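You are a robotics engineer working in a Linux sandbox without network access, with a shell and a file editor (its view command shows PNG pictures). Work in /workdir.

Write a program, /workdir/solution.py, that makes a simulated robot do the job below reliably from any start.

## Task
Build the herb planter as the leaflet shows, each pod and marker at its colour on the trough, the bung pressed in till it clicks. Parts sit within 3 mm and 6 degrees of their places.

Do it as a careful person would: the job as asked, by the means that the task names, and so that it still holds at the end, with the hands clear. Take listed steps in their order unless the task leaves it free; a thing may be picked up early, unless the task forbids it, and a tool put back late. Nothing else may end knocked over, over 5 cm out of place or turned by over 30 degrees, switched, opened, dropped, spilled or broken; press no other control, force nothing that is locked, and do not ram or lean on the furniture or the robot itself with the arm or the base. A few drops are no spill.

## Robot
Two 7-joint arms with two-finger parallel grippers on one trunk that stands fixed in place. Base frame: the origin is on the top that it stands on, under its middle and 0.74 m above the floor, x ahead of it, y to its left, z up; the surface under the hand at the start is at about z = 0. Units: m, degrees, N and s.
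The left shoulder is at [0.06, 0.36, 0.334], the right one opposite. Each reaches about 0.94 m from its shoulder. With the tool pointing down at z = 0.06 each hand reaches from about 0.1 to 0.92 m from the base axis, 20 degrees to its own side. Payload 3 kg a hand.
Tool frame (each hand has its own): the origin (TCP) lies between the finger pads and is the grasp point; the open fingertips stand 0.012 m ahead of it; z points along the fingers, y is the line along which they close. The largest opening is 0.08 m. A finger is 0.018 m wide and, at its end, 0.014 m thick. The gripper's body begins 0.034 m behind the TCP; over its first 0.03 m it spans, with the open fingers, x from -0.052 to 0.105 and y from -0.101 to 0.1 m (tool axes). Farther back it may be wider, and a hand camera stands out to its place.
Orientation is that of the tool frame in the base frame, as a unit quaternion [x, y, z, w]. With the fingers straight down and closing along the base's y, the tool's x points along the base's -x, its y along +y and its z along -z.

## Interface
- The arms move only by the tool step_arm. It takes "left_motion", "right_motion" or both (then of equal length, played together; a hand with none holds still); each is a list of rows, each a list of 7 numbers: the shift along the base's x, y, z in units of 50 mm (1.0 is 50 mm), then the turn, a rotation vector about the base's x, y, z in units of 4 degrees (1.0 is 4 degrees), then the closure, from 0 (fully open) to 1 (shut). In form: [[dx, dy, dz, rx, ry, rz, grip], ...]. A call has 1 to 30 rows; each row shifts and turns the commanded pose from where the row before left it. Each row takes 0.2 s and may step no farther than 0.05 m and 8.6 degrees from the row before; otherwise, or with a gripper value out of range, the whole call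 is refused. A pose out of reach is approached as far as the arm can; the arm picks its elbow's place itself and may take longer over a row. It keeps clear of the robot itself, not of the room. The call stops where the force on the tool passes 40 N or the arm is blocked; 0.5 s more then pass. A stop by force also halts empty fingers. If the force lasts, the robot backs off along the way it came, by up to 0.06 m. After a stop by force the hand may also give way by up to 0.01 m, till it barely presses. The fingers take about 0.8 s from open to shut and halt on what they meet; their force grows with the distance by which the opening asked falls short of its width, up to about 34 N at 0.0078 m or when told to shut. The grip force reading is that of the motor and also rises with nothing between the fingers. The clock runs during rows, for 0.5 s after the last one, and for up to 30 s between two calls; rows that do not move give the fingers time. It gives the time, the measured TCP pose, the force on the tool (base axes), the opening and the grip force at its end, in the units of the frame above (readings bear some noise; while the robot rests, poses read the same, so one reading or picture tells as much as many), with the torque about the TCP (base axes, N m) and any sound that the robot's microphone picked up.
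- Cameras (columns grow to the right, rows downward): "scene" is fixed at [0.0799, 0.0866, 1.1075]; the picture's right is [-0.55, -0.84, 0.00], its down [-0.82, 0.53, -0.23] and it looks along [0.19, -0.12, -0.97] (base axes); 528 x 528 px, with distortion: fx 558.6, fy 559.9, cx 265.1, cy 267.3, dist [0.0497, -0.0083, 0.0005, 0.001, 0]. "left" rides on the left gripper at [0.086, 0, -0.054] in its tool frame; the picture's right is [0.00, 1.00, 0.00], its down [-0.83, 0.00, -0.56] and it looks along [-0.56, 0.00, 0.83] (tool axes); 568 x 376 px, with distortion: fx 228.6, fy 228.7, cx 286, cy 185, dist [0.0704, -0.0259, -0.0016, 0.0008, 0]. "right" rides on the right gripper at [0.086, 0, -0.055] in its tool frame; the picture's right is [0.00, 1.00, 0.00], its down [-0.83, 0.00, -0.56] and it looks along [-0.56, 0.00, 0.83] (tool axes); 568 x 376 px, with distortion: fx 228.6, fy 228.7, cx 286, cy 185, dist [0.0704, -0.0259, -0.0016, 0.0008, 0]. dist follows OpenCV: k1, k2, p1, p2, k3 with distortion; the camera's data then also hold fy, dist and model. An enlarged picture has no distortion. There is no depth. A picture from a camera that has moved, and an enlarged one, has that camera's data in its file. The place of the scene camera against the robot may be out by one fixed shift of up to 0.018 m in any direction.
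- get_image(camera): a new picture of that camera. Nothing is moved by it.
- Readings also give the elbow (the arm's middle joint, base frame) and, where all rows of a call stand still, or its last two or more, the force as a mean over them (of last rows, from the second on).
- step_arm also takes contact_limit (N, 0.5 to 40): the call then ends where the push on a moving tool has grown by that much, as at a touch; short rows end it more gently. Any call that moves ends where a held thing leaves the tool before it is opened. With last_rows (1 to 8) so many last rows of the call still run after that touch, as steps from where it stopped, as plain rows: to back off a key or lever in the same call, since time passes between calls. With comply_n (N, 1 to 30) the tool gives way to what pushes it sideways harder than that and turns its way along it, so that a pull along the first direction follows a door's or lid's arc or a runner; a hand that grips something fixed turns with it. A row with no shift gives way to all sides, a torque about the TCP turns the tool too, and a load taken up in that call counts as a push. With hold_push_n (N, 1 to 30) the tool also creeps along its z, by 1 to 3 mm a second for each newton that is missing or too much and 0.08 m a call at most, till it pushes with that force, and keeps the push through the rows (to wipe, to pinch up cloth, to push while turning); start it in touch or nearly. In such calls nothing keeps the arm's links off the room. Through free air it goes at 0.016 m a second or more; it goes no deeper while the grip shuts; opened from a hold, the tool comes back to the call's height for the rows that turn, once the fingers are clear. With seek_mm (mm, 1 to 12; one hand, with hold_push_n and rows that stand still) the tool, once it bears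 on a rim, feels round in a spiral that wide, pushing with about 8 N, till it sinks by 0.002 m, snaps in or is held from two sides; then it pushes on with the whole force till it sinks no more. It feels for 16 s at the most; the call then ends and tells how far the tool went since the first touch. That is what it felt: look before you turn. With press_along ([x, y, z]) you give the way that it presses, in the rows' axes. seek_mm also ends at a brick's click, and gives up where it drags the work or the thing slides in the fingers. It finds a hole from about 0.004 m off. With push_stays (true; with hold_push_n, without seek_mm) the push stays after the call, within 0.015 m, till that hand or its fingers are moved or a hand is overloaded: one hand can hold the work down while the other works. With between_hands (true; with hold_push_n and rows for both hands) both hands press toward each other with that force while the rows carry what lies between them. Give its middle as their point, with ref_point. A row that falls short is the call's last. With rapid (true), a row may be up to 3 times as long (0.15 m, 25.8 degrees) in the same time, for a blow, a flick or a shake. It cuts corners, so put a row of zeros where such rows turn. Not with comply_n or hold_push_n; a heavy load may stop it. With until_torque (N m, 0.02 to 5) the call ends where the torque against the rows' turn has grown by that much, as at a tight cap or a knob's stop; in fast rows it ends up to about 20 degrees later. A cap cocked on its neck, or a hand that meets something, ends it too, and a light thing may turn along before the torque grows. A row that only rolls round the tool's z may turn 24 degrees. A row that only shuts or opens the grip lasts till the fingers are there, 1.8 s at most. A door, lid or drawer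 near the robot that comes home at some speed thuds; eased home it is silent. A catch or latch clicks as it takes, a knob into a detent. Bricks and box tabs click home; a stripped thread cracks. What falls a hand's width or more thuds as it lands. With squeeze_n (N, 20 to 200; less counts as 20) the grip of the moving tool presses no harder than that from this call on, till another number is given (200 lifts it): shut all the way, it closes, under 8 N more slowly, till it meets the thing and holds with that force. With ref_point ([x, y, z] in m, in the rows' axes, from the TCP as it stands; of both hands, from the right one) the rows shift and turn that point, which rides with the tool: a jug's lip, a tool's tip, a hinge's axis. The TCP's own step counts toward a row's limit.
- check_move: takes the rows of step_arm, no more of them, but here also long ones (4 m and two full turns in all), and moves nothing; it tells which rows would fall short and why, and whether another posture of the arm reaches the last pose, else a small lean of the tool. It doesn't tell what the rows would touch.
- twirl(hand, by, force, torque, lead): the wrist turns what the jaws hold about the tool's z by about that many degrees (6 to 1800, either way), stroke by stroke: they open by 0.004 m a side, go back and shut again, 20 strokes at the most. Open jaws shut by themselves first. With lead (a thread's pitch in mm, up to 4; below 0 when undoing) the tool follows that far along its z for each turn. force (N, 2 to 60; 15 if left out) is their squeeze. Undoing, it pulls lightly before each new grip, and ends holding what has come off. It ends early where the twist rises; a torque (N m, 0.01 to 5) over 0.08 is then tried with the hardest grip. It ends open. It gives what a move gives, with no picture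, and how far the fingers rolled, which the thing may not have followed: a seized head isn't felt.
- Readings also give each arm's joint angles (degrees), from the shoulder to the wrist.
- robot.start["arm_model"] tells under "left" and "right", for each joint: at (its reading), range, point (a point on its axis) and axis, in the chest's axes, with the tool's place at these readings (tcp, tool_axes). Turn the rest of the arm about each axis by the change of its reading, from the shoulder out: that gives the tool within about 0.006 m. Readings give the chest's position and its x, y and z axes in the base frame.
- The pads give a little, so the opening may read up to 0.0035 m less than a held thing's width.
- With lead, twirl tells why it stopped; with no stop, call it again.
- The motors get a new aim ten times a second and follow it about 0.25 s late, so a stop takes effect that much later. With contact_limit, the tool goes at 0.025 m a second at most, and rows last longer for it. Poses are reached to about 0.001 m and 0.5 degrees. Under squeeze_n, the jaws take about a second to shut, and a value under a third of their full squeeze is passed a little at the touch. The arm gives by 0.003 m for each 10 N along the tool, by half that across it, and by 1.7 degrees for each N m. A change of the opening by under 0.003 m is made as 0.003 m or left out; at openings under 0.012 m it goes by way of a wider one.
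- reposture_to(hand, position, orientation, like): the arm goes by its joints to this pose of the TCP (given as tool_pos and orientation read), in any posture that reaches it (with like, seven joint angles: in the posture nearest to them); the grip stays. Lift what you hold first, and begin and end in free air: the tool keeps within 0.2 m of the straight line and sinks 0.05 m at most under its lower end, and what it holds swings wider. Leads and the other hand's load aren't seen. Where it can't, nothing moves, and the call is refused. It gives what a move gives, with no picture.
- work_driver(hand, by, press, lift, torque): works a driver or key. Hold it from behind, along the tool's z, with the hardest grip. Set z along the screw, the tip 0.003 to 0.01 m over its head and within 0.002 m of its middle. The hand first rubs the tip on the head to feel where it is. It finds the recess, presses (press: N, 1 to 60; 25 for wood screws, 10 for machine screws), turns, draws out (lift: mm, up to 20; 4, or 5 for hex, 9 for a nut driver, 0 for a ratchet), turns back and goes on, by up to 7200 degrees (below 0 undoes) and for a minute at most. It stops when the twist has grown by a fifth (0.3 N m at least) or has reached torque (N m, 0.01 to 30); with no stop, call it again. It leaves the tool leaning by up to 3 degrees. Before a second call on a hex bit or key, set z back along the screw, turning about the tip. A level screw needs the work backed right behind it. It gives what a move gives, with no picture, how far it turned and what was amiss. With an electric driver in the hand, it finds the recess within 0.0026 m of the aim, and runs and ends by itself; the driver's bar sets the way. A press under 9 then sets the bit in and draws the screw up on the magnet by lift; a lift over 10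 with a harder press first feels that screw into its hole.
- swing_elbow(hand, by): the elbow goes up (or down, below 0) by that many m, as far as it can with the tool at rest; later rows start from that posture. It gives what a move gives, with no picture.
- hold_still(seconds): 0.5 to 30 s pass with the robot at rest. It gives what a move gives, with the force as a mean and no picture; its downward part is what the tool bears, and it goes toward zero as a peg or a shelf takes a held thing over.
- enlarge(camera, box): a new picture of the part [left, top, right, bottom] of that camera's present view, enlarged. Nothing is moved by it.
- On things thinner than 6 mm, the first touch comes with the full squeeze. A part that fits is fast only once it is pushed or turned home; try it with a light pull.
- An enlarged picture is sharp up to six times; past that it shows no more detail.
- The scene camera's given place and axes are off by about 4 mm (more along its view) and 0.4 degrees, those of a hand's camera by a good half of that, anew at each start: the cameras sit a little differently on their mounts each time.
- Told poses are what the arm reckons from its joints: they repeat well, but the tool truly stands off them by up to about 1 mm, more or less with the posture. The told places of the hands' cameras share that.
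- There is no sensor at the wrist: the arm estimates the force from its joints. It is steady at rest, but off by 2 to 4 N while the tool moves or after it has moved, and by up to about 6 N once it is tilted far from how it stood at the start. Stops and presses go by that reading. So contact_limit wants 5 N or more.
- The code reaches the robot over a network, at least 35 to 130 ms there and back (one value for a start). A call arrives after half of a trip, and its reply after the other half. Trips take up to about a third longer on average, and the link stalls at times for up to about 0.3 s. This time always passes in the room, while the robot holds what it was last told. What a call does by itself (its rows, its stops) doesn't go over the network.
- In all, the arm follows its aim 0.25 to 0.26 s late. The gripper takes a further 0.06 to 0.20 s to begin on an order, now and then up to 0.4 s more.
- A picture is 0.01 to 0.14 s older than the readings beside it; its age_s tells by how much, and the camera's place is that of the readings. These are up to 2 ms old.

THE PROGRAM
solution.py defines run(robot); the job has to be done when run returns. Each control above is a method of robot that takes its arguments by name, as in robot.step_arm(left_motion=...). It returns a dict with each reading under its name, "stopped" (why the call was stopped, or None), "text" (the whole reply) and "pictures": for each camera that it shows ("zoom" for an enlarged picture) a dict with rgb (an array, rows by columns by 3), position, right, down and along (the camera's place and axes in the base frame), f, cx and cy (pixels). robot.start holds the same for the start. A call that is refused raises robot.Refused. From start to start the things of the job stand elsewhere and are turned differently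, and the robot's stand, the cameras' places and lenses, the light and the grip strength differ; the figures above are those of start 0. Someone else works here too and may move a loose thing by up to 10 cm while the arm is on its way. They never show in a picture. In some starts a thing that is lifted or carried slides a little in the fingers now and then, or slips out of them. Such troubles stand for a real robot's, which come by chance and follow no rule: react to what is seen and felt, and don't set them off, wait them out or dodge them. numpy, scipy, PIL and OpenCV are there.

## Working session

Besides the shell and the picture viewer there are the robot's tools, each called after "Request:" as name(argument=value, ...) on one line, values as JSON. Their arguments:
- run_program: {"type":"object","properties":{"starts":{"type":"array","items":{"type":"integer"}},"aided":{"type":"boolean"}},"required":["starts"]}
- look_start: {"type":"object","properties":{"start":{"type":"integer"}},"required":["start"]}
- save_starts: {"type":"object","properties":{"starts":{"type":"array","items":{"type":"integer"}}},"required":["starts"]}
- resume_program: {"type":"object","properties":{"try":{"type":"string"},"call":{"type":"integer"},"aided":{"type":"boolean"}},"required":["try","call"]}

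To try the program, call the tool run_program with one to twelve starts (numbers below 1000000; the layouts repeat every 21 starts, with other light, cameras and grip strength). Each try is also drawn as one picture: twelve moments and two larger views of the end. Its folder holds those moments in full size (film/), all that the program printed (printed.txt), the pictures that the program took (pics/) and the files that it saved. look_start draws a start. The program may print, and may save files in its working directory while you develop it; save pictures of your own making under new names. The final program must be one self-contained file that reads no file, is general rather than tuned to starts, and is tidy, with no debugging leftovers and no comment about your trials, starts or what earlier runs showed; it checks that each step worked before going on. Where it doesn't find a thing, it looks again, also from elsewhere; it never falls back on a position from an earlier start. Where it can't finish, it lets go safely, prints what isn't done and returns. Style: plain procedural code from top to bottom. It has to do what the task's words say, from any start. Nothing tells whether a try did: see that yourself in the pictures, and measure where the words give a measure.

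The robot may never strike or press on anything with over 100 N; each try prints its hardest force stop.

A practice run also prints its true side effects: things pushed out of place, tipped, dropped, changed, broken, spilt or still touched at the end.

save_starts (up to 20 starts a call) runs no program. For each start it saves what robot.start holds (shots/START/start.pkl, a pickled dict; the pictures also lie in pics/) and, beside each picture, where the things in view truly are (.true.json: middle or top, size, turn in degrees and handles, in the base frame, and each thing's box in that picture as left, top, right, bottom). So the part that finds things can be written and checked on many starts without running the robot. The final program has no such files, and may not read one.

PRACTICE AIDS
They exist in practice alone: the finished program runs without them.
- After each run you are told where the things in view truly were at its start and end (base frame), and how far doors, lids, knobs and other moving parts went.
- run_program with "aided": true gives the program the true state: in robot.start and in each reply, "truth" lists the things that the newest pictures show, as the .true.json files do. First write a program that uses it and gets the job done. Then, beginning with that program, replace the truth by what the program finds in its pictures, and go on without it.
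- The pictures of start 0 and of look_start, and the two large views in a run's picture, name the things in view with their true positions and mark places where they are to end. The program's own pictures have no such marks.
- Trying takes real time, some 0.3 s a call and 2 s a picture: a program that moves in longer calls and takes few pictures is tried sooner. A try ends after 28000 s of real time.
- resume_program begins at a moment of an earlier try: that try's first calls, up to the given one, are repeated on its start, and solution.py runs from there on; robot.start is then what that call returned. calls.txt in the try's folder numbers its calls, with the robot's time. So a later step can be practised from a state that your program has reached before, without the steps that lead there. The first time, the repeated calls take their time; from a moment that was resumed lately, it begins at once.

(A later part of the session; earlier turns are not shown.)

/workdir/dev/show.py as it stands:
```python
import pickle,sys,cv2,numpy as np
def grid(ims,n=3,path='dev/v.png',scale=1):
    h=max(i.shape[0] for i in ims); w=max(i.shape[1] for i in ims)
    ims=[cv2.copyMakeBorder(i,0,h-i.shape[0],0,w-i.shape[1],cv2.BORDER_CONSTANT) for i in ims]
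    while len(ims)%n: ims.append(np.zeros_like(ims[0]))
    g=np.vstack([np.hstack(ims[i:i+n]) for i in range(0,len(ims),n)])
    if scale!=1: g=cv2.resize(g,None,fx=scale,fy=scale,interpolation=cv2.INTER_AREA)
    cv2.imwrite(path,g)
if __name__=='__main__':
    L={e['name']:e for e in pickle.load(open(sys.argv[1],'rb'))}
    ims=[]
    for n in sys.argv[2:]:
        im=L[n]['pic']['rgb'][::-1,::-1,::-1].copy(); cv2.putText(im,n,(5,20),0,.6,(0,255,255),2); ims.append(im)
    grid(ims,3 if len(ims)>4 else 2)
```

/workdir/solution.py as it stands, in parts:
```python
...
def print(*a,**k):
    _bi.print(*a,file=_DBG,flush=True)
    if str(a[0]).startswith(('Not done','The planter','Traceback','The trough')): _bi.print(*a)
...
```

```bash
cd /workdir && cat dev/stub.py; cp solution.py dev/debug_v11a.py; mkdir -p dev/src_v11a && cp src/*.py dev/src_v11a/; cp dev/stub.py solution.py; sed -n 140,175p runs/062_start177/calls.txt | tr '\n' ';'; cat src/32_clear.py
```

```text
def run(robot):
    s = robot.start
    print('STATE', s['t'], s['stopped'], s['left_tool_pos'], s['left_orientation'], s['left_joint angles'], s['right_tool_pos'], s['right_joint angles'])
140 295.4 s enlarge;141 300.1 s step_arm;142 300.2 s enlarge;143 303.1 s step_arm;144 305.7 s step_arm;145 308.1 s step_arm;146 313.2 s reposture_to;147 313.9 s step_arm;148 314.0 s enlarge;149 314.1 s enlarge;150 316.0 s reposture_to;151 318.4 s reposture_to;152 319.1 s step_arm;153 319.2 s enlarge;154 319.2 s enlarge;155 322.1 s step_arm;156 322.2 s enlarge;157 322.3 s enlarge;158 325.6 s step_arm;159 327.3 s step_arm;160 328.8 s step_arm;161 349.0 s step_arm;162 350.5 s step_arm;163 352.2 s step_arm;164 353.8 s step_arm;165 353.9 s enlarge;166 357.1 s step_arm;167 359.4 s reposture_to;168 360.2 s step_arm;169 360.2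 s enlarge;170 365.0 s step_arm;171 365.0 s enlarge;172 368.0 s step_arm;173 370.6 s step_arm;174 373.0 s step_arm;175 375.2 s reposture_to;# ---------------------------------------------------------------- keeping clear

MARGIN = 14

# Balls (x, y, z, radius) that fill the right arm's links, in the frames of link_frames. The left arm mirrors it.
LINK_BALLS = [
    [(0, 0, -170, 83), (0, 0, -130, 62), (0, -35, -65, 62), (0, -65, 0, 64), (0, 0, 0, 64), (0, 65, 0, 64)],
    [(0, 35, 65, 62), (0, 0, 125, 62), (0, 0, 185, 62), (20, 0, 240, 62), (55, 35, 285, 58), (82, 55, 316, 60)],
    [(0, -55, 0, 60), (-40, -35, 40, 58), (-82, 0, 100, 60), (-82, 0, 160, 60)],
    [(0, 45, -180, 48), (0, 80, -130, 35), (0, 88, -80, 38), (0, 82, 0, 52), (0, 30, 0, 54)],
    [(0, 0, 0, 52), (-10, -22, 0, 44), (-44, 0, 0, 48), (-88, 0, -35, 48), (-88, 0, 10, 48), (-88, 0, 55, 46)],
    [(0, 0, -135, 46), (0, -70, -125, 28), (0, 60, -112, 14), (0, 88, -105, 16)],
]
BALL_LINK = np.concatenate([[link] * len(balls) for link, balls in enumerate(LINK_BALLS)])
BALL_RADII = np.concatenate(LINK_BALLS)[:, 3]
PALM_BALLS = np.array(
    [(x, y, -42, 8) for x in (-12, 0, 12) for y in np.linspace(-92, 92, 19)]
    + [(0, y, z, 21) for z in (-60, -82) for y in np.linspace(-81, 81, 11)]
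    + [(x, y, -50, 6) for x in (-47, -36) for y in (-11, 0, 11)]
    + [(-41, y, z, 14) for y in (-5, 5) for z in (-62, -76)]
    + [(92, -8, -66, 20), (92, 8, -66, 20), (35, 0, -90, 9), (50, 0, -84, 9), (65, 0, -78, 9)], float)
FINGER_BALLS = np.array(
    [(x, y, 9, 3) for x in (-4, 0, 4) for y in (3, 7, 11.5)]
    + [(x, y, z, 3) for x in (-6.5, 0, 6.5) for y in (3, 11.5) for z in (6, 0, -5)]
    + [(x, y, z, 4) for x in (-7, 0, 7) for y, z in ((15, -12), (21, -20), (22, -28))]
    + [(x, y, z, 4) for x in (-7, 7) for y, z in ((12, -13), (17, -24))], float)
HULL_BALLS = np.array([(0, y, z, 25) for z in (-57, -84) for y in np.linspace(-78, 78, 5)]
                      + [(92, 0, -66, 26), (-41, 0, -62, 18)]
                      + [(0, y, z, 11) for y in (-22, 22) for z in (2, -22)], float)


def finger_balls(opening):
    one = FINGER_BALLS + [0, opening / 2, 0, 0]
    return np.vstack([one, one * [1, -1, 1, 1]])


def ball_gap(solids, poses, balls, cap=40):
    """For each pose, the room between the balls that ride on it and the solids."""
    gaps = distance(solids, carry(poses, balls[:, :3]), cap + balls[:, 3].max()) - balls[:, 3]
    return np.minimum(gaps.min(-1), cap)


def arm_balls(hand, joints):
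    frames, mirror = link_frames(hand, joints), [1, SIGNS[hand][0], 1]
    centres = [carry(at, np.array(balls, float)[:, :3] * mirror) for at, balls in zip(frames, LINK_BALLS)]
    return np.concatenate(centres, -2), frames[-1]


def pair_gap(centres, radii, others, other_radii):
    apart = np.linalg.norm(centres[..., :, None, :] - others[..., None, :, :], axis=-1)
    return (apart - radii[:, None] - other_radii).min((-1, -2))


def self_gap(hand, joints, other_joints, load=None):
    """For each posture, the room between the arm and the rest of the robot, less what the robot insists on."""
    centres, tools = arm_balls(hand, joints)
    others, other_tool = arm_balls(OTHER[hand], other_joints)
    others = np.vstack([others, carry(other_tool, HULL_BALLS[:, :3])])
    other_radii = np.concatenate([BALL_RADII, HULL_BALLS[:, 3] + 25])
    hull = HULL_BALLS if load is None else np.vstack([HULL_BALLS, load[::max(1, len(load) // 24)]])
    ends = np.concatenate([centres[:, BALL_LINK > 2], carry(tools, hull[:, :3])], 1)
    end_radii = np.concatenate([BALL_RADII[BALL_LINK > 2], hull[:, 3]])
    middle = (BALL_LINK == 1) | (BALL_LINK == 2)
    trunk = np.arange(len(BALL_LINK)) < 8
    return np.min([(distance(BODY, ends, 140) - end_radii).min(-1) - 4, pair_gap(ends, end_radii, others, other_radii),
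                   pair_gap(centres[:, middle], BALL_RADII[middle], others, other_radii) - 15,
                   pair_gap(ends, end_radii, centres[:, trunk], BALL_RADII[trunk])], 0) - 12


def link_gap(hand, joints, solids):
    """For each posture, the room between the arm's moving links and some solids."""
    moving = BALL_LINK > 0
    return (distance(solids, arm_balls(hand, joints)[0][:, moving], 110) - BALL_RADII[moving]).min(-1)


def arm_gap(hand, joints, solids, other_joints, load=None):
    """For each posture, the room between the arm's links and some solids or the rest of the robot."""
    return np.minimum(link_gap(hand, joints, solids), self_gap(hand, joints, other_joints, load))


def posture_cost(hand, joints):
    """Low for a natural posture: elbow up, wrist not flipped, joints away from their ends."""
    elbow = link_frames(hand, joints)[2][..., 2, 3]
    room = np.minimum(joints - JOINT_LOW, JOINT_HIGH - joints)
    return ((np.maximum(0, 20 - room) ** 2).sum(-1) / 40 + np.maximum(0, 640 - elbow) / 30
            + np.abs(joints[..., [0, 2, 4]]).sum(-1) / 60 + np.maximum(0, 22 - joints[..., 3] + 30) / 3)


def joint_line(start, end):
    count = int(np.abs(end - start).sum() / 2.5) + 2
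    return start + np.linspace(0, 1, count)[:, None] * (end - start)


def least_room(hand, joints, solids, balls):
    """The least room that an arm, with the balls on its tool, has among some solids in any of these postures."""
    return min(ball_gap(solids, tool_at(hand, joints), balls).min(), link_gap(hand, joints, solids).min())


def with_margins(hand, ends, scene):
    """A scene with the room that a route has to keep: less than usual only from what is near at one of its ends."""
    groups = {}
    for solid in scene['solids']:
        groups.setdefault(min(MARGIN, least_room(hand, ends, [solid], scene['balls']) - 3), []).append(solid)
    own_margin = min(MARGIN, self_gap(hand, ends, scene['other'], scene['load']).min() - 3)
    return {**scene, 'margins': sorted(groups.items(), reverse=True), 'own margin': own_margin}


def line_is_free(hand, start, end, scene):
    """Whether the arm, with its hand and load, keeps its margins on the way from one posture to another."""
    joints = joint_line(start, end)
    if any(least_room(hand, joints, solids, scene['balls']) < margin for margin, solids in scene['margins']):
        return False
    return self_gap(hand, joints[::2], scene['other'], scene['load']).min() >= scene['own margin']


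def random_route(hand, start, end, scene):
    """A route that is found by growing random trees of postures from both of its ends, or None."""
    chance = np.random.default_rng(0)
    trees = [[[start]], [[end]]]
    for count in range(300):
        tree, far_tree = trees[count % 2], trees[1 - count % 2]
        aim = start + chance.random() * (end - start) + chance.normal(0, 15 + count / 6, 7)
        aim = np.clip(aim, JOINT_LOW + 8, JOINT_HIGH - 8)
        branch = min(tree, key=lambda path: np.abs(path[-1] - aim).sum())
        if tool_at(hand, aim)[2, 3] > 700 or not line_is_free(hand, branch[-1], aim, scene):
            continue
        tree.append(branch + [aim])
        for path in sorted(far_tree, key=lambda path: np.abs(path[-1] - aim).sum())[:3]:
            if line_is_free(hand, aim, path[-1], scene):
                route = tree[-1] + path[::-1]
                return (route if count % 2 == 0 else route[::-1])[1:]
    return None


def joint_route(hand, start, end, scene):
    """Postures to pass through from start to end, or None."""
    ends = np.array([start, end])
    scene = with_margins(hand, ends, scene)
    if line_is_free(hand, start, end, scene):
        return [end]
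    tools = tool_at(hand, ends)
    for height in tools[:, 2, 3].max() + np.array([30, 70, 120, 180]):
        tracks = [follow(hand, q, [shifted(tool, UP * (height - tool[2, 3]) * k / 4) for k in range(1, 5)])
                  for q, tool in zip(ends, tools)]
        stops = [track[-1] for track in tracks if track is not None]
        for middle in [[stop] for stop in stops] + [stops]:
            route = [start] + middle + [end]
            if all(line_is_free(hand, a, b, scene) for a, b in zip(route, route[1:])):
                return route[1:]
    folded = [np.concatenate([q[:1], FOLDED[1:6], q[6:]]) for q in ends]
    for middle in ([(folded[0] + folded[1]) / 2], folded[:1], folded[1:], folded):
        route = [start] + middle + [end]
        if all(line_is_free(hand, a, b, scene) for a, b in zip(route, route[1:])):
            return route[1:]
    return random_route(hand, start, end, scene)
```

Request:
resume_program(try="062_start177", call=116)

```text
start 177: the program ran to its end; ended at 253 s after 0 calls; force stops 0; side effects: hp basket0 is still touched; picture: runs/064_start177/film.png
truly, at the start (base frame, m): herb planter trough middle [0.362, -0.175, 0.041], turned -89.0 degrees; pot plate middle [0.248, -0.177, 0.018], turned -89.0 degrees; pot basket middle [0.181, -0.42, 0.022], turned -41.0 degrees; seedling dome middle [0.284, -0.525, 0.037], turned -95.0 degrees; basil pod middle [0.341, 0.05, 0.042], turned -89.0 degrees; basil marker middle [0.305, 0.114, 0.034], turned -89.0 degrees; pot basket middle [0.351, -0.409, 0.038], turned -129.0 degrees; seedling dome middle [0.366, -0.547, 0.037], turned -8.0 degrees; thyme pod middle [0.469, 0.028, 0.042], turned 80.0 degrees; thyme marker middle [0.36, 0.115, 0.034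], turned -89.0 degrees; pot basket middle [0.456, -0.409, 0.038], turned -89.0 degrees; seedling dome middle [0.515, -0.523, 0.037], turned 16.0 degrees; chives pod middle [0.17, -0.035, 0.016], turned -92.0 degrees; chives marker middle [0.25, 0.114, 0.034], turned -89.0 degrees; gauge tube middle [0.265, 0.179, 0.052], turned -89.0 degrees; level float middle [0.33, 0.18, 0.06], turned -89.0 degrees
truly, at the end (base frame, m): herb planter trough middle [0.362, -0.175, 0.041], turned -89.0 degrees; pot plate middle [0.37, -0.174, 0.074], turned -89.0 degrees; pot basket middle [0.158, -0.496, 0.185], turned 2.0 degrees; basil pod middle [0.341, 0.05, 0.042], turned -89.0 degrees; basil marker middle [0.305, 0.114, 0.034], turned -89.0 degrees; pot basket middle [0.369, -0.174, 0.063], turned -80.0 degrees; thyme pod middle [0.469, 0.028, 0.042], turned 80.0 degrees; thyme marker middle [0.36, 0.115, 0.034], turned -89.0 degrees; pot basket middle [0.37, -0.108, 0.063], turned -34.0 degrees; chives pod middle [0.17, -0.035, 0.016], turned -92.0 degrees; chives marker middle [0.25, 0.114, 0.034], turned -89.0 degrees; gauge tube middle [0.265, 0.179, 0.052], turned -89.0 degrees; level float middle [0.33, 0.18, 0.06], turned -89.0 degrees; lamp post middle [0.43, 0.116, 0.095], turned -89.0 degrees; lamp post middle [0.429, 0.181, 0.095], turned -89.0 degrees; grow light bar middle [0.479, -0.174, 0.057], turned -89.0 degrees
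STATE 252.8 None [0.3129, 0.6973, 0.4035] [-0.1, 0.94, -0.319, -0.066] [29.5, -24.3, -79.7, 110.2, 0.4, 104.7, -30.6] [0.1652, -0.4989, 0.1941] [59.4, 28.8, -69.0, 156.3, -13.3, 93.4, -59.1]
```

Request:
resume_program(try="062_start177", call=117)

```text
start 177: the program ran to its end; ended at 256 s after 0 calls; force stops 0; side effects: hp basket0 is still touched; picture: runs/065_start177/film.png
truly, at the start (base frame, m): herb planter trough middle [0.362, -0.175, 0.041], turned -89.0 degrees; pot plate middle [0.248, -0.177, 0.018], turned -89.0 degrees; pot basket middle [0.181, -0.42, 0.022], turned -41.0 degrees; seedling dome middle [0.284, -0.525, 0.037], turned -95.0 degrees; basil pod middle [0.341, 0.05, 0.042], turned -89.0 degrees; basil marker middle [0.305, 0.114, 0.034], turned -89.0 degrees; pot basket middle [0.351, -0.409, 0.038], turned -129.0 degrees; seedling dome middle [0.366, -0.547, 0.037], turned -8.0 degrees; thyme pod middle [0.469, 0.028, 0.042], turned 80.0 degrees; thyme marker middle [0.36, 0.115, 0.034], turned -89.0 degrees; pot basket middle [0.456, -0.409, 0.038], turned -89.0 degrees; seedling dome middle [0.515, -0.523, 0.037], turned 16.0 degrees; chives pod middle [0.17, -0.035, 0.016], turned -92.0 degrees; chives marker middle [0.25, 0.114, 0.034], turned -89.0 degrees; gauge tube middle [0.265, 0.179, 0.052], turned -89.0 degrees; level float middle [0.33, 0.18, 0.06], turned -89.0 degrees
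truly, at the end (base frame, m): herb planter trough middle [0.362, -0.175, 0.041], turned -89.0 degrees; pot plate middle [0.37, -0.174, 0.074], turned -89.0 degrees; pot basket middle [0.17, -0.472, 0.207], turned 4.0 degrees; seedling dome middle [0.284, -0.525, 0.037], turned -95.0 degrees; basil pod middle [0.341, 0.05, 0.042], turned -89.0 degrees; basil marker middle [0.305, 0.114, 0.034], turned -89.0 degrees; pot basket middle [0.369, -0.174, 0.063], turned -80.0 degrees; seedling dome middle [0.366, -0.547, 0.037], turned -8.0 degrees; thyme pod middle [0.469, 0.028, 0.042], turned 80.0 degrees; thyme marker middle [0.36, 0.115, 0.034], turned -89.0 degrees; pot basket middle [0.37, -0.108, 0.063], turned -34.0 degrees; seedling dome middle [0.515, -0.523, 0.037], turned 16.0 degrees; chives pod middle [0.17, -0.035, 0.016], turned -92.0 degrees; chives marker middle [0.25, 0.114, 0.034], turned -89.0 degrees; gauge tube middle [0.265, 0.179, 0.052], turned -89.0 degrees; level float middle [0.33, 0.18, 0.06], turned -89.0 degrees
STATE 255.6 None [0.3129, 0.6973, 0.4034] [-0.1, 0.94, -0.319, -0.066] [29.5, -24.3, -79.6, 110.2, 0.4, 104.7, -30.6] [0.1792, -0.4758, 0.213] [49.6, 11.7, -52.5, 156.7, -24.0, 102.9, -64.8]
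```

Request:
resume_program(try="062_start177", call=130)

```text
start 177: the program ran to its end; ended at 279 s after 0 calls; force stops 0; side effects: none; picture: runs/066_start177/film.png
truly, at the start (base frame, m): herb planter trough middle [0.362, -0.175, 0.041], turned -89.0 degrees; pot plate middle [0.248, -0.177, 0.018], turned -89.0 degrees; pot basket middle [0.181, -0.42, 0.022], turned -41.0 degrees; seedling dome middle [0.284, -0.525, 0.037], turned -95.0 degrees; basil pod middle [0.341, 0.05, 0.042], turned -89.0 degrees; basil marker middle [0.305, 0.114, 0.034], turned -89.0 degrees; pot basket middle [0.351, -0.409, 0.038], turned -129.0 degrees; seedling dome middle [0.366, -0.547, 0.037], turned -8.0 degrees; thyme pod middle [0.469, 0.028, 0.042], turned 80.0 degrees; thyme marker middle [0.36, 0.115, 0.034], turned -89.0 degrees; pot basket middle [0.456, -0.409, 0.038], turned -89.0 degrees; seedling dome middle [0.515, -0.523, 0.037], turned 16.0 degrees; chives pod middle [0.17, -0.035, 0.016], turned -92.0 degrees; chives marker middle [0.25, 0.114, 0.034], turned -89.0 degrees; gauge tube middle [0.265, 0.179, 0.052], turned -89.0 degrees; level float middle [0.33, 0.18, 0.06], turned -89.0 degrees
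truly, at the end (base frame, m): herb planter trough middle [0.362, -0.175, 0.041], turned -89.0 degrees; pot plate middle [0.37, -0.174, 0.074], turned -89.0 degrees; pot basket middle [0.423, -0.439, 0.032], turned 151.0 degrees; seedling dome middle [0.284, -0.525, 0.037], turned -95.0 degrees; basil pod middle [0.341, 0.05, 0.042], turned -89.0 degrees; basil marker middle [0.305, 0.114, 0.034], turned -89.0 degrees; pot basket middle [0.369, -0.174, 0.063], turned -80.0 degrees; seedling dome middle [0.366, -0.547, 0.037], turned -8.0 degrees; thyme pod middle [0.469, 0.028, 0.042], turned 80.0 degrees; thyme marker middle [0.36, 0.115, 0.034], turned -89.0 degrees; pot basket middle [0.37, -0.108, 0.063], turned -34.0 degrees; seedling dome middle [0.515, -0.523, 0.037], turned 16.0 degrees; chives pod middle [0.17, -0.035, 0.016], turned -92.0 degrees; chives marker middle [0.25, 0.114, 0.034], turned -89.0 degrees; gauge tube middle [0.265, 0.179, 0.052], turned -89.0 degrees; level float middle [0.33, 0.18, 0.06], turned -89.0 degrees
STATE 279.2 None [0.313, 0.6972, 0.4035] [-0.1, 0.94, -0.319, -0.066] [29.5, -24.2, -79.7, 110.2, 0.4, 104.7, -30.6] [0.425, -0.442, 0.1746] [6.6, -11.5, -11.6, 158.7, -51.1, 42.1, -53.1]
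```

```bash
cd /workdir && tail -2 runs/062_start177/calls.txt; grep -v enlarge runs/062_start177/calls.txt | awk '{printf "%s:%s:%s ", $1,$2,substr($4,1,4)}' | cut -c1-9000
```

```text
544 1087.0 s reposture_to
545 1087.8 s reposture_to
1:3.0:repo 2:4.7:repo 3:5.4:step 6:16.6:repo 7:17.4:step 10:21.4:repo 11:22.1:step 14:25.5:repo 15:26.2:step 18:28.7:repo 19:30.9:repo 20:33.9:repo 21:34.7:step 24:37.1:repo 25:37.9:step 28:39.4:repo 29:40.2:step 32:43.2:repo 33:43.9:step 36:76.2:step 37:80.7:repo 38:83.5:repo 39:86.3:repo 40:87.0:step 42:92.3:step 44:95.5:step 45:98.0:step 46:100.5:step 47:101.8:repo 48:102.6:step 51:106.5:step 54:114.2:step 55:116.6:step 56:118.3:step 57:120.1:step 59:123.1:step 60:125.0:repo 61:127.8:repo 62:130.6:repo 63:131.3:step 65:136.1:step 67:139.2:step 68:141.7:step 69:144.1:step 70:145.8:repo 71:146.6:step 74:149.8:step 77:157.1:step 78:159.0:step 79:160.6:step 81:164.3:step 82:166.7:repo 83:167.5:step 85:172.3:step 87:175.4:step 88:177.9:step 89:180.3:step 90:182.4:repo 91:183.1:step 94:186.4:step 97:193.7:step 98:195.4:step 99:197.0:step 101:221.1:step 102:224.0:repo 103:225.9:repo 104:227.8:repo 105:230.6:repo 106:233.0:repo 107:233.8:step 109:238.6:step 111:241.7:step 112:244.2:step 113:247.4:step 114:250.2:repo 115:251.7:repo 116:252.8:repo 117:255.7:step 118:257.8:repo 119:259.7:repo 120:260.5:step 122:266.4:step 124:268.3:step 126:271.6:step 127:273.5:step 128:275.7:step 129:278.4:step 130:279.5:repo 131:282.6:repo 132:283.3:step 134:288.1:step 136:290.5:step 137:292.9:step 138:294.6:repo 139:295.3:step 141:300.1:step 143:303.1:step 144:305.7:step 145:308.1:step 146:313.2:repo 147:313.9:step 150:316.0:repo 151:318.4:repo 152:319.1:step 155:322.1:step 158:325.6:step 159:327.3:step 160:328.8:step 161:349.0:step 162:350.5:step 163:352.2:step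 164:353.8:step 166:357.1:step 167:359.4:repo 168:360.2:step 170:365.0:step 172:368.0:step 173:370.6:step 174:373.0:step 175:375.2:repo 176:376.7:step 179:380.1:step 182:387.8:step 183:389.5:step 184:391.1:step 186:394.2:step 187:395.9:repo 188:396.7:step 190:401.5:step 192:404.6:step 193:407.1:step 194:409.5:step 195:411.6:repo 196:412.3:step 199:415.9:step 202:423.6:step 203:425.3:step 204:426.9:step 206:450.0:step 207:452.6:repo 208:454.8:repo 209:457.0:repo 210:457.8:step 212:462.6:step 214:465.6:step 215:468.2:step 216:470.8:step 217:473.3:repo 218:474.9:repo 219:476.7:repo 220:478.2:repo 221:479.6:repo 222:480.4:step 224:486.5:step 226:489.7:step 227:492.1:step 228:494.5:step 229:497.4:step 230:500.0:repo 231:502.4:repo 232:507.1:repo 233:507.8:step 235:512.6:step 237:515.7:step 238:518.0:step 239:520.6:step 240:522.0:repo 241:527.4:repo 242:528.2:step 245:530.9:step 248:537.6:step 249:539.5:step 250:541.0:step 252:543.8:step 253:545.6:repo 254:546.3:step 256:551.1:step 258:554.2:step 259:556.7:step 260:559.1:step 261:562.0:repo 262:562.8:step 265:566.3:step 268:572.2:step 269:573.9:step 270:575.5:step 272:578.0:step 273:580.1:repo 274:581.6:step 276:586.4:step 278:589.5:step 279:592.1:step 280:594.5:step 281:596.5:repo 282:597.3:step 285:600.9:step 288:603.4:step 291:605.9:step 294:612.2:step 295:614.0:step 296:615.5:step 298:620.8:step 299:622.9:repo 300:623.6:step 302:628.5:step 304:631.5:step 305:634.1:step 306:636.5:step 307:638.6:repo 308:639.4:step 311:642.8:step 314:648.8:step 315:650.6:step 316:652.1:step 318:656.0:step 319:660.5:repo 320:663.4:repo 321:665.5:repo 322:666.2:step 324:671.0:step 326:674.0:step 327:676.6:step 328:678.9:step 329:680.1:repo 330:682.0:repo 331:682.8:step 334:687.0:step 337:692.5:step 338:694.7:step 339:696.5:step 341:699.3:step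 342:700.2:repo 343:702.1:repo 344:702.9:step 346:707.6:step 348:710.7:step 349:713.2:step 350:715.8:step 351:717.0:repo 352:718.8:repo 353:719.6:step 356:723.8:step 359:727.6:step 360:729.3:step 361:730.9:step 362:733.9:step 363:735.5:step 364:737.2:step 365:739.0:step 367:742.0:step 368:743.8:repo 369:746.5:repo 370:748.7:repo 371:750.8:repo 372:753.5:repo 373:754.3:step 375:759.1:step 377:762.1:step 378:764.5:step 379:767.0:step 380:769.7:repo 381:771.1:repo 382:772.6:repo 383:773.6:repo 384:775.1:step 387:779.4:step 390:781.7:step 393:787.2:step 394:788.9:step 395:790.7:step 397:795.5:step 398:800.4:repo 399:801.1:step 401:806.0:step 403:809.1:step 404:811.6:step 405:813.6:step 406:815.9:step 407:818.1:repo 408:819.8:repo 409:822.4:repo 410:824.9:repo 411:825.7:step 414:829.1:step 417:832.5:step 418:834.2:step 419:835.6:step 420:843.5:step 421:844.9:step 422:846.7:step 423:848.6:step 424:852.0:step 425:853.1:repo 426:853.9:step 427:857.0:step 428:860.3:step 429:862.8:step 430:864.4:step 431:869.6:step 432:871.9:repo 433:872.7:step 435:877.5:step 437:880.5:step 438:882.9:step 439:885.2:step 440:890.4:repo 441:891.5:repo 442:892.2:step 445:895.6:step 448:903.5:step 449:905.3:step 450:907.1:step 452:912.8:step 453:917.3:repo 454:920.4:repo 455:921.2:step 457:927.3:step 459:930.3:step 460:932.7:step 461:935.0:step 462:936.4:repo 463:939.3:repo 464:940.1:step 467:943.8:step 470:951.4:step 471:953.8:step 472:955.5:step 473:957.3:step 475:961.1:step 476:963.5:repo 477:964.3:step 479:970.0:step 481:974.9:step 482:977.2:step 483:979.2:step 484:981.5:step 485:984.9:repo 486:985.7:repo 487:986.5:step 490:988.9:step 493:996.4:step 494:998.2:step 495:1000.0:step 497:1002.3:step 498:1005.4:repo 499:1006.1:step 501:1011.9:step 503:1014.9:step 504:1017.5:step 505:1019.4:step 506:1021.8:step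 507:1023.2:repo 508:1024.0:step 511:1027.3:step 514:1034.7:step 515:1036.4:step 516:1038.4:step 518:1040.6:step 519:1042.5:repo 520:1043.2:step 522:1048.2:step 524:1051.3:step 525:1053.9:step 526:1055.8:step 527:1058.6:step 528:1059.9:repo 529:1060.6:step 530:1062.4:step 532:1064.3:step 534:1067.2:step 536:1072.2:step 537:1073.9:step 538:1075.7:step 540:1079.7:repo 541:1080.5:step 543:1084.1:repo 544:1087.0:repo 545:1087.8:repo 
```

Request:
resume_program(try="062_start177", call=545)

```text
start 177: the program ran to its end; ended at 1090 s after 0 calls; force stops 0; side effects: none; picture: runs/067_start177/film.png
truly, at the start (base frame, m): herb planter trough middle [0.362, -0.175, 0.041], turned -89.0 degrees; pot plate middle [0.248, -0.177, 0.018], turned -89.0 degrees; pot basket middle [0.181, -0.42, 0.022], turned -41.0 degrees; seedling dome middle [0.284, -0.525, 0.037], turned -95.0 degrees; basil pod middle [0.341, 0.05, 0.042], turned -89.0 degrees; basil marker middle [0.305, 0.114, 0.034], turned -89.0 degrees; pot basket middle [0.351, -0.409, 0.038], turned -129.0 degrees; seedling dome middle [0.366, -0.547, 0.037], turned -8.0 degrees; thyme pod middle [0.469, 0.028, 0.042], turned 80.0 degrees; thyme marker middle [0.36, 0.115, 0.034], turned -89.0 degrees; pot basket middle [0.456, -0.409, 0.038], turned -89.0 degrees; seedling dome middle [0.515, -0.523, 0.037], turned 16.0 degrees; chives pod middle [0.17, -0.035, 0.016], turned -92.0 degrees; chives marker middle [0.25, 0.114, 0.034], turned -89.0 degrees; gauge tube middle [0.265, 0.179, 0.052], turned -89.0 degrees; level float middle [0.33, 0.18, 0.06], turned -89.0 degrees
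truly, at the end (base frame, m): herb planter trough middle [0.362, -0.175, 0.041], turned -89.0 degrees; pot plate middle [0.37, -0.175, 0.074], turned -89.0 degrees; pot basket middle [0.371, -0.241, 0.063], turned 114.0 degrees; seedling dome middle [0.37, -0.241, 0.108], turned -21.0 degrees; basil pod middle [0.369, -0.109, 0.071], turned -113.0 degrees; basil marker middle [0.322, -0.109, 0.079], turned -90.0 degrees; pot basket middle [0.37, -0.175, 0.063], turned -80.0 degrees; seedling dome middle [0.37, -0.176, 0.108], turned 28.0 degrees; thyme pod middle [0.369, -0.176, 0.071], turned 83.0 degrees; thyme marker middle [0.323, -0.175, 0.079], turned -89.0 degrees; pot basket middle [0.37, -0.108, 0.063], turned -30.0 degrees; seedling dome middle [0.369, -0.108, 0.108], turned 61.0 degrees; chives pod middle [0.37, -0.241, 0.071], turned -169.0 degrees; chives marker middle [0.324, -0.241, 0.079], turned -89.0 degrees; gauge tube middle [0.334, -0.296, 0.06], turned 39.0 degrees; level float middle [0.333, -0.296, 0.068], turned -41.0 degrees
STATE 1090.0 None [0.3118, 0.6975, 0.4033] [-0.1, 0.939, -0.321, -0.067] [29.7, -24.5, -79.9, 110.1, 0.3, 104.9, -30.4] [0.3115, -0.6976, 0.4033] [29.6, -23.8, -80.1, 110.0, 0.7, 105.1, -30.8]
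```

```bash
cd /workdir && cat > dev/stub2.py <<'E'
def run(robot):
    s = robot.start
    print('STATE', s['t'], s['stopped'], s.get('heard'), s.get('stops so far'), s['left_contact_force'], s['right_contact_force'], s['left_tool_pos'], s['right_tool_pos'])
    print({k: v for k, v in s.items() if 'stop' in k or 'touch' in k})
E
cp dev/stub2.py solution.py
```

```text
(no output)
```

Request:
resume_program(try="062_start177", call=161)

```text
start 177: the program ran to its end; ended at 344 s after 0 calls; force stops 0; side effects: hp basket0 is still touched; picture: runs/068_start177/film.png
truly, at the start (base frame, m): herb planter trough middle [0.362, -0.175, 0.041], turned -89.0 degrees; pot plate middle [0.248, -0.177, 0.018], turned -89.0 degrees; pot basket middle [0.181, -0.42, 0.022], turned -41.0 degrees; seedling dome middle [0.284, -0.525, 0.037], turned -95.0 degrees; basil pod middle [0.341, 0.05, 0.042], turned -89.0 degrees; basil marker middle [0.305, 0.114, 0.034], turned -89.0 degrees; pot basket middle [0.351, -0.409, 0.038], turned -129.0 degrees; seedling dome middle [0.366, -0.547, 0.037], turned -8.0 degrees; thyme pod middle [0.469, 0.028, 0.042], turned 80.0 degrees; thyme marker middle [0.36, 0.115, 0.034], turned -89.0 degrees; pot basket middle [0.456, -0.409, 0.038], turned -89.0 degrees; seedling dome middle [0.515, -0.523, 0.037], turned 16.0 degrees; chives pod middle [0.17, -0.035, 0.016], turned -92.0 degrees; chives marker middle [0.25, 0.114, 0.034], turned -89.0 degrees; gauge tube middle [0.265, 0.179, 0.052], turned -89.0 degrees; level float middle [0.33, 0.18, 0.06], turned -89.0 degrees
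truly, at the end (base frame, m): herb planter trough middle [0.362, -0.175, 0.041], turned -89.0 degrees; pot plate middle [0.37, -0.174, 0.074], turned -89.0 degrees; pot basket middle [0.377, -0.24, 0.104], turned 109.0 degrees; seedling dome middle [0.284, -0.525, 0.037], turned -95.0 degrees; basil pod middle [0.341, 0.05, 0.042], turned -89.0 degrees; basil marker middle [0.305, 0.114, 0.034], turned -89.0 degrees; pot basket middle [0.37, -0.174, 0.063], turned -80.0 degrees; seedling dome middle [0.366, -0.547, 0.037], turned -8.0 degrees; thyme pod middle [0.469, 0.028, 0.042], turned 80.0 degrees; thyme marker middle [0.36, 0.115, 0.034], turned -89.0 degrees; pot basket middle [0.37, -0.108, 0.063], turned -30.0 degrees; seedling dome middle [0.515, -0.523, 0.037], turned 16.0 degrees; chives pod middle [0.17, -0.035, 0.016], turned -92.0 degrees; chives marker middle [0.25, 0.114, 0.034], turned -89.0 degrees; gauge tube middle [0.265, 0.179, 0.052], turned -89.0 degrees; level float middle [0.33, 0.18, 0.06], turned -89.0 degrees
STATE 343.9 stopped in row 3 (right hand): it sank and bears again, or is held from two sides; the commanded pose is now the measured one None None [0.5, 1.9, -2.5] [1.7, 0.2, 2.6] [0.3129, 0.6973, 0.4034] [0.3796, -0.2367, 0.1324]
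{'stopped': 'stopped in row 3 (right hand): it sank and bears again, or is held from two sides; the commanded pose is now the measured one', 'the right tool went since the first touch': [0.0085, -0.0017, -0.0055], 'stopped in row 3 (right hand)': 'it sank and bears again, or is held from two sides; the commanded pose is now the measured one'}
```

```bash
cd /workdir && ls runs/062_start177/pics | sed -n 1,400p | tr '\n' ' ' | cut -c1-3000; cat dev/spot.py
```

```text
000_left.json 000_left.png 000_right.json 000_right.png 000_scene.json 000_scene.png 005_zoom.json 005_zoom.png 006_zoom.json 006_zoom.png 010_zoom.json 010_zoom.png 011_zoom.json 011_zoom.png 015_zoom.json 015_zoom.png 016_zoom.json 016_zoom.png 019_zoom.json 019_zoom.png 020_zoom.json 020_zoom.png 027_zoom.json 027_zoom.png 028_zoom.json 028_zoom.png 031_zoom.json 031_zoom.png 032_zoom.json 032_zoom.png 036_zoom.json 036_zoom.png 037_zoom.json 037_zoom.png 040_zoom.json 040_zoom.png 041_zoom.json 041_zoom.png 049_zoom.json 049_zoom.png 052_zoom.json 052_zoom.png 059_zoom.json 059_zoom.png 060_zoom.json 060_zoom.png 063_zoom.json 063_zoom.png 064_zoom.json 064_zoom.png 070_zoom.json 070_zoom.png 078_zoom.json 078_zoom.png 080_zoom.json 080_zoom.png 088_zoom.json 088_zoom.png 089_zoom.json 089_zoom.png 091_zoom.json 091_zoom.png 092_zoom.json 092_zoom.png 097_zoom.json 097_zoom.png 102_zoom.json 102_zoom.png 104_zoom.json 104_zoom.png 111_zoom.json 111_zoom.png 112_zoom.json 112_zoom.png 114_zoom.json 114_zoom.png 115_zoom.json 115_zoom.png 120_zoom.json 120_zoom.png 130_zoom.json 130_zoom.png 132_zoom.json 132_zoom.png 148_zoom.json 148_zoom.png 150_zoom.json 150_zoom.png 152_zoom.json 152_zoom.png 161_zoom.json 161_zoom.png 163_zoom.json 163_zoom.png 169_zoom.json 169_zoom.png 171_zoom.json 171_zoom.png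 178_zoom.json 178_zoom.png 179_zoom.json 179_zoom.png 183_zoom.json 183_zoom.png 184_zoom.json 184_zoom.png 186_zoom.json 186_zoom.png 187_zoom.json 187_zoom.png 197_zoom.json 197_zoom.png 201_zoom.json 201_zoom.png 203_zoom.json 203_zoom.png 210_zoom.json 210_zoom.png 211_zoom.json 211_zoom.png 213_zoom.json 213_zoom.png 214_zoom.json 214_zoom.png 219_zoom.json 219_zoom.png 223_zoom.json 223_zoom.png 225_zoom.json 225_zoom.png 232_zoom.json 232_zoom.png 233_zoom.json 233_zoom.png 235_zoom.json 235_zoom.png 236_zoom.json 236_zoom.png 240_zoom.json 240_zoom.png 247_zoom.json 247_zoom.png 249_zoom.json 249_zoom.png 262_zoom.json 262_zoom.png 264_zoom.json 264_zoom.png 274_zoom.json 274_zoom.png 276_zoom.json 276_zoom.png 284_zoom.json 284_zoom.png 285_zoom.json 285_zoom.png 287_zoom.json 287_zoom.png 288_zoom.json 288_zoom.png 292_zoom.json 292_zoom.png 296_zoom.json 296_zoom.png 298_zoom.json 298_zoom.png 305_zoom.json 305_zoom.png 306_zoom.json 306_zoom.png 308_zoom.json 308_zoom.png 309_zoom.json 309_zoom.png 313_zoom.json 313_zoom.png 317_zoom.json 317_zoom.png 320_zoom.json 320_zoom.png 326_zoom.json 326_zoom.png 327_zoom.json 327_zoom.png 329_zoom.json 329_zoom.png 330_zoom.json 330_zoom.png 332_zoom.json 332_zoom.png 333_zoom.json 333_zoom.png 335_zoom.json 335_zoom.png 336_zoom.json 336_zoom.png 340_zoom.json 340_zoom.png 345_zoom.json 345_zoom.png 347_zoom.json 347_zoom.png 353_zoom.json 353_zoom.png 354_zoom.json 354_zoom.png 356_zoom.json 356_zoom.png 357_zoom.json 357_zoom.png 361_zoom.json 361_zoom.png 368_zoom.json 368_zoom.png 370_zoom.json 370_zoom.png 377_zoom.json 377_zoom.png 378_zoom.json 378_zoom.png 380_zoom.json 380_zoom.png
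# usage: spot.py RUN x,y,z [x,y,z ...] [from=N] : crops round points in all of a run's pictures
import sys,glob,json,cv2,numpy as np
sys.path.insert(0,'/workdir/dev')
from show import grid
d=sys.argv[1]; pts=[np.array(a.split(','),float) for a in sys.argv[2:] if ',' in a]
opt=dict(a.split('=') for a in sys.argv[2:] if '=' in a)
times=[l.split()[1] for l in open(d+'/calls.txt') if 'enlarge' in l]
files=sorted(glob.glob(d+'/pics/*_zoom.png'),key=lambda f:int(f.split('/')[-1].split('_')[0]))
ims=[]; S=int(opt.get('s',150))
for k,P in enumerate(pts):
  for i,f in enumerate(files):
    if not float(opt.get('from',0))<=float(times[i])<=float(opt.get('to',1e9)): continue
    c=json.load(open(f[:-3]+'json')); c=c.get('camera',c) if isinstance(c.get('camera'),dict) else c
    R=np.array([c['right'],c['down'],c['along']]); l=R@(P-1000*np.array(c['position']))
    if l[2]<20: continue
    im=cv2.imread(f); x,y=np.array([c['cx'],c['cy']])+c['f']*l[:2]/l[2]; r=int(float(opt.get('r',45))*c['f']/l[2])
    if not(-r*.4<x<im.shape[1]+r*.4 and -r*.4<y<im.shape[0]+r*.4): continue
    b=2*r+2; im=cv2.copyMakeBorder(im,b,b,b,b,cv2.BORDER_CONSTANT); x,y=int(x)+b,int(y)+b
    im=cv2.resize(im[y-r:y+r,x-r:x+r],(S,S),interpolation=cv2.INTER_AREA)[::-1,::-1].copy()
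    cv2.putText(im,'%d:%d %ss'%(k,i,times[i].split('.')[0]),(3,14),0,.45,(0,255,255),1); ims.append(im)
print(len(ims)); grid(ims,1250//S)
```

```bash
cd /workdir && python3 dev/spot.py runs/062_start177 370,-240,120 from=310 to=356 r=70 s=400
```

```text
7
```

View /workdir/dev/v.png

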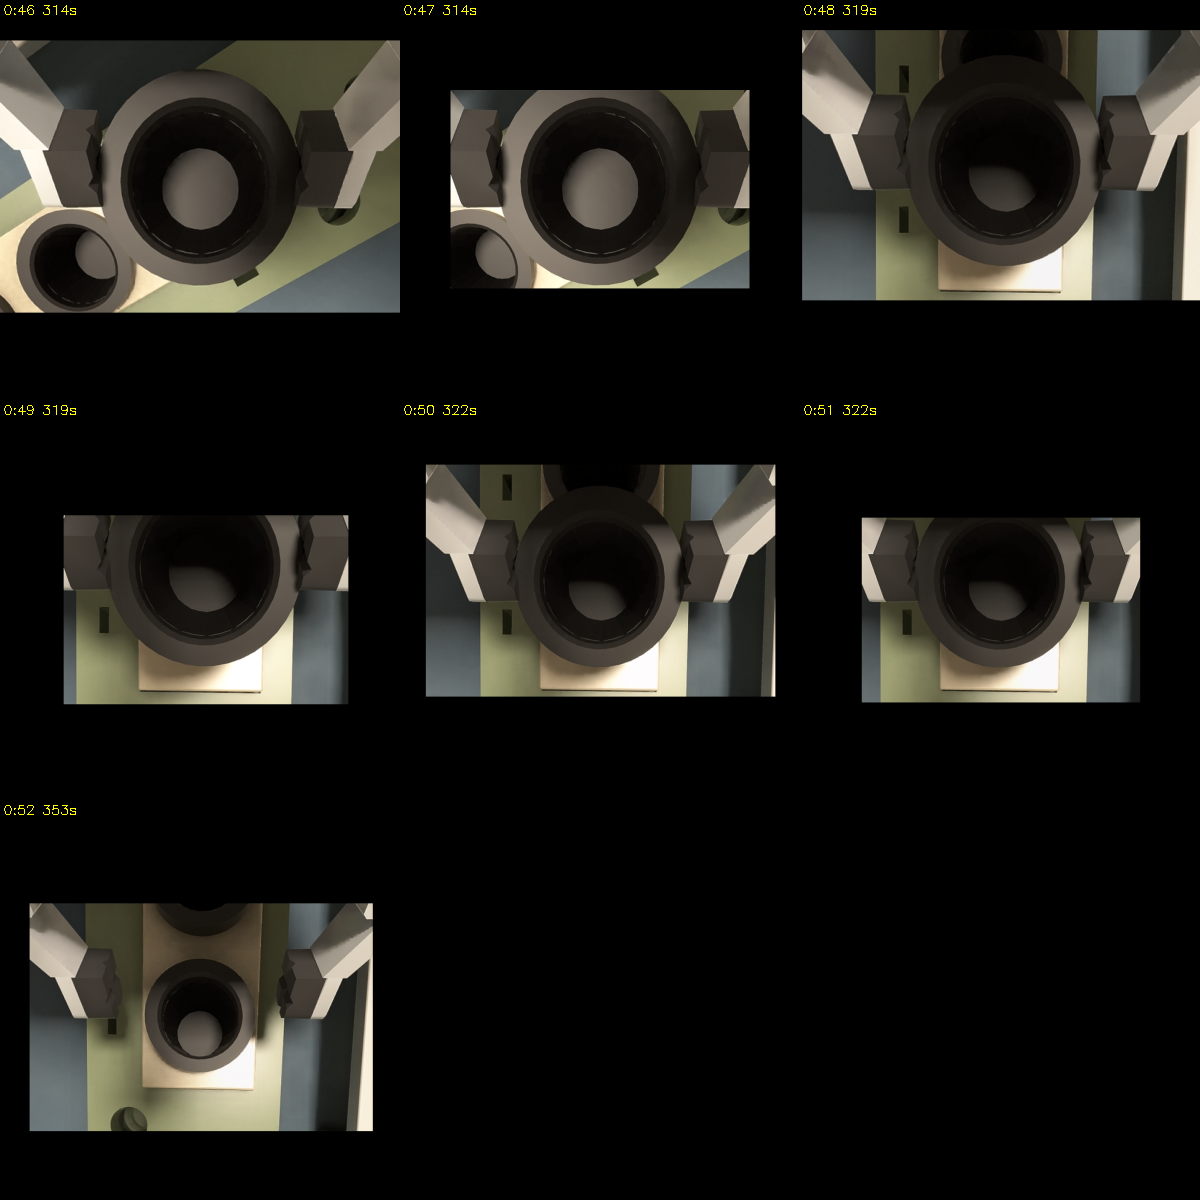

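Request:
resume_program(try="062_start177", call=429)

```text
start 177: the program ran to its end; ended at 851 s after 0 calls; force stops 1, the hardest at 40 N; side effects: none; picture: runs/069_start177/film.png
truly, at the start (base frame, m): herb planter trough middle [0.362, -0.175, 0.041], turned -89.0 degrees; pot plate middle [0.248, -0.177, 0.018], turned -89.0 degrees; pot basket middle [0.181, -0.42, 0.022], turned -41.0 degrees; seedling dome middle [0.284, -0.525, 0.037], turned -95.0 degrees; basil pod middle [0.341, 0.05, 0.042], turned -89.0 degrees; basil marker middle [0.305, 0.114, 0.034], turned -89.0 degrees; pot basket middle [0.351, -0.409, 0.038], turned -129.0 degrees; seedling dome middle [0.366, -0.547, 0.037], turned -8.0 degrees; thyme pod middle [0.469, 0.028, 0.042], turned 80.0 degrees; thyme marker middle [0.36, 0.115, 0.034], turned -89.0 degrees; pot basket middle [0.456, -0.409, 0.038], turned -89.0 degrees; seedling dome middle [0.515, -0.523, 0.037], turned 16.0 degrees; chives pod middle [0.17, -0.035, 0.016], turned -92.0 degrees; chives marker middle [0.25, 0.114, 0.034], turned -89.0 degrees; gauge tube middle [0.265, 0.179, 0.052], turned -89.0 degrees; level float middle [0.33, 0.18, 0.06], turned -89.0 degrees
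truly, at the end (base frame, m): herb planter trough middle [0.361, -0.174, 0.041], turned -89.0 degrees; pot plate middle [0.369, -0.174, 0.074], turned -89.0 degrees; pot basket middle [0.37, -0.24, 0.063], turned 115.0 degrees; seedling dome middle [0.37, -0.24, 0.108], turned -21.0 degrees; basil pod middle [0.368, -0.108, 0.071], turned -114.0 degrees; basil marker middle [0.321, -0.108, 0.079], turned -89.0 degrees; pot basket middle [0.368, -0.174, 0.063], turned -80.0 degrees; seedling dome middle [0.369, -0.174, 0.108], turned 28.0 degrees; thyme pod middle [0.368, -0.174, 0.071], turned 83.0 degrees; thyme marker middle [0.322, -0.174, 0.079], turned -89.0 degrees; pot basket middle [0.368, -0.108, 0.063], turned -30.0 degrees; seedling dome middle [0.368, -0.108, 0.108], turned 61.0 degrees; chives pod middle [0.37, -0.24, 0.071], turned -167.0 degrees; chives marker middle [0.323, -0.24, 0.079], turned -89.0 degrees; gauge tube middle [0.265, 0.179, 0.052], turned -89.0 degrees; level float middle [0.33, 0.18, 0.06], turned -89.0 degrees
STATE 851.0 stopped in row 10 (right hand): the force on the tool passed its limit at 40 N (the readings are from after the stop); the commanded pose is now the measured one snap 1, the hardest at 40 N [-0.3, 1.6, -2.2] [1.6, -2.3, 0.2] [0.3123, 0.6975, 0.4035] [0.3299, -0.053, 0.0975]
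{'stopped': 'stopped in row 10 (right hand): the force on the tool passed its limit at 40 N (the readings are from after the stop); the commanded pose is now the measured one', 'stops so far': '1, the hardest at 40 N', 'stopped in row 10 (right hand)': 'the force on the tool passed its limit at 40 N (the readings are from after the stop); the commanded pose is now the measured one'}
```

```bash
cd /workdir && grep -h "passed its limit" runs/0[4-6]*/debug.txt | sed 's/.*passed its limit at \([0-9]*\) N.*heard.: .\([a-z]*\).*/\1 \2/; s/.*passed its limit at \([0-9]*\) N.*/\1 -/' | sort -n | uniq -c; ls runs/0[4-6]*/debug.txt | wc -l; grep -H "passed its limit" runs/0[4-6]*/debug.txt | cut -c1-150 | awk '{print}' | tail -40
```

```text
      1 40 -
      5 40 snap
48
runs/042_start117/debug.txt:[ 874 125]      stopped: stopped in row 11 (left hand): the force on the tool passed its limit at 40 N (the readings are f
runs/042_start120/debug.txt:[ 701 121]      stopped: stopped in row 12 (left hand): the force on the tool passed its limit at 40 N (the readings are f
runs/057_start144/debug.txt:[ 813 121]      stopped: stopped in row 9 (left hand): the force on the tool passed its limit at 40 N (the readings are fr
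runs/060_start155/debug.txt:[ 940 147]      stopped: stopped in row 13 (right hand): the force on the tool passed its limit at 40 N (the readings are 
runs/060_start164/debug.txt:[ 931 139]      stopped: stopped in row 12 (right hand): the force on the tool passed its limit at 40 N (the readings are 
runs/060_start172/debug.txt:[ 999 153]      stopped: stopped in row 3 (right hand): the force on the tool passed its limit at 40 N (the readings are f
```

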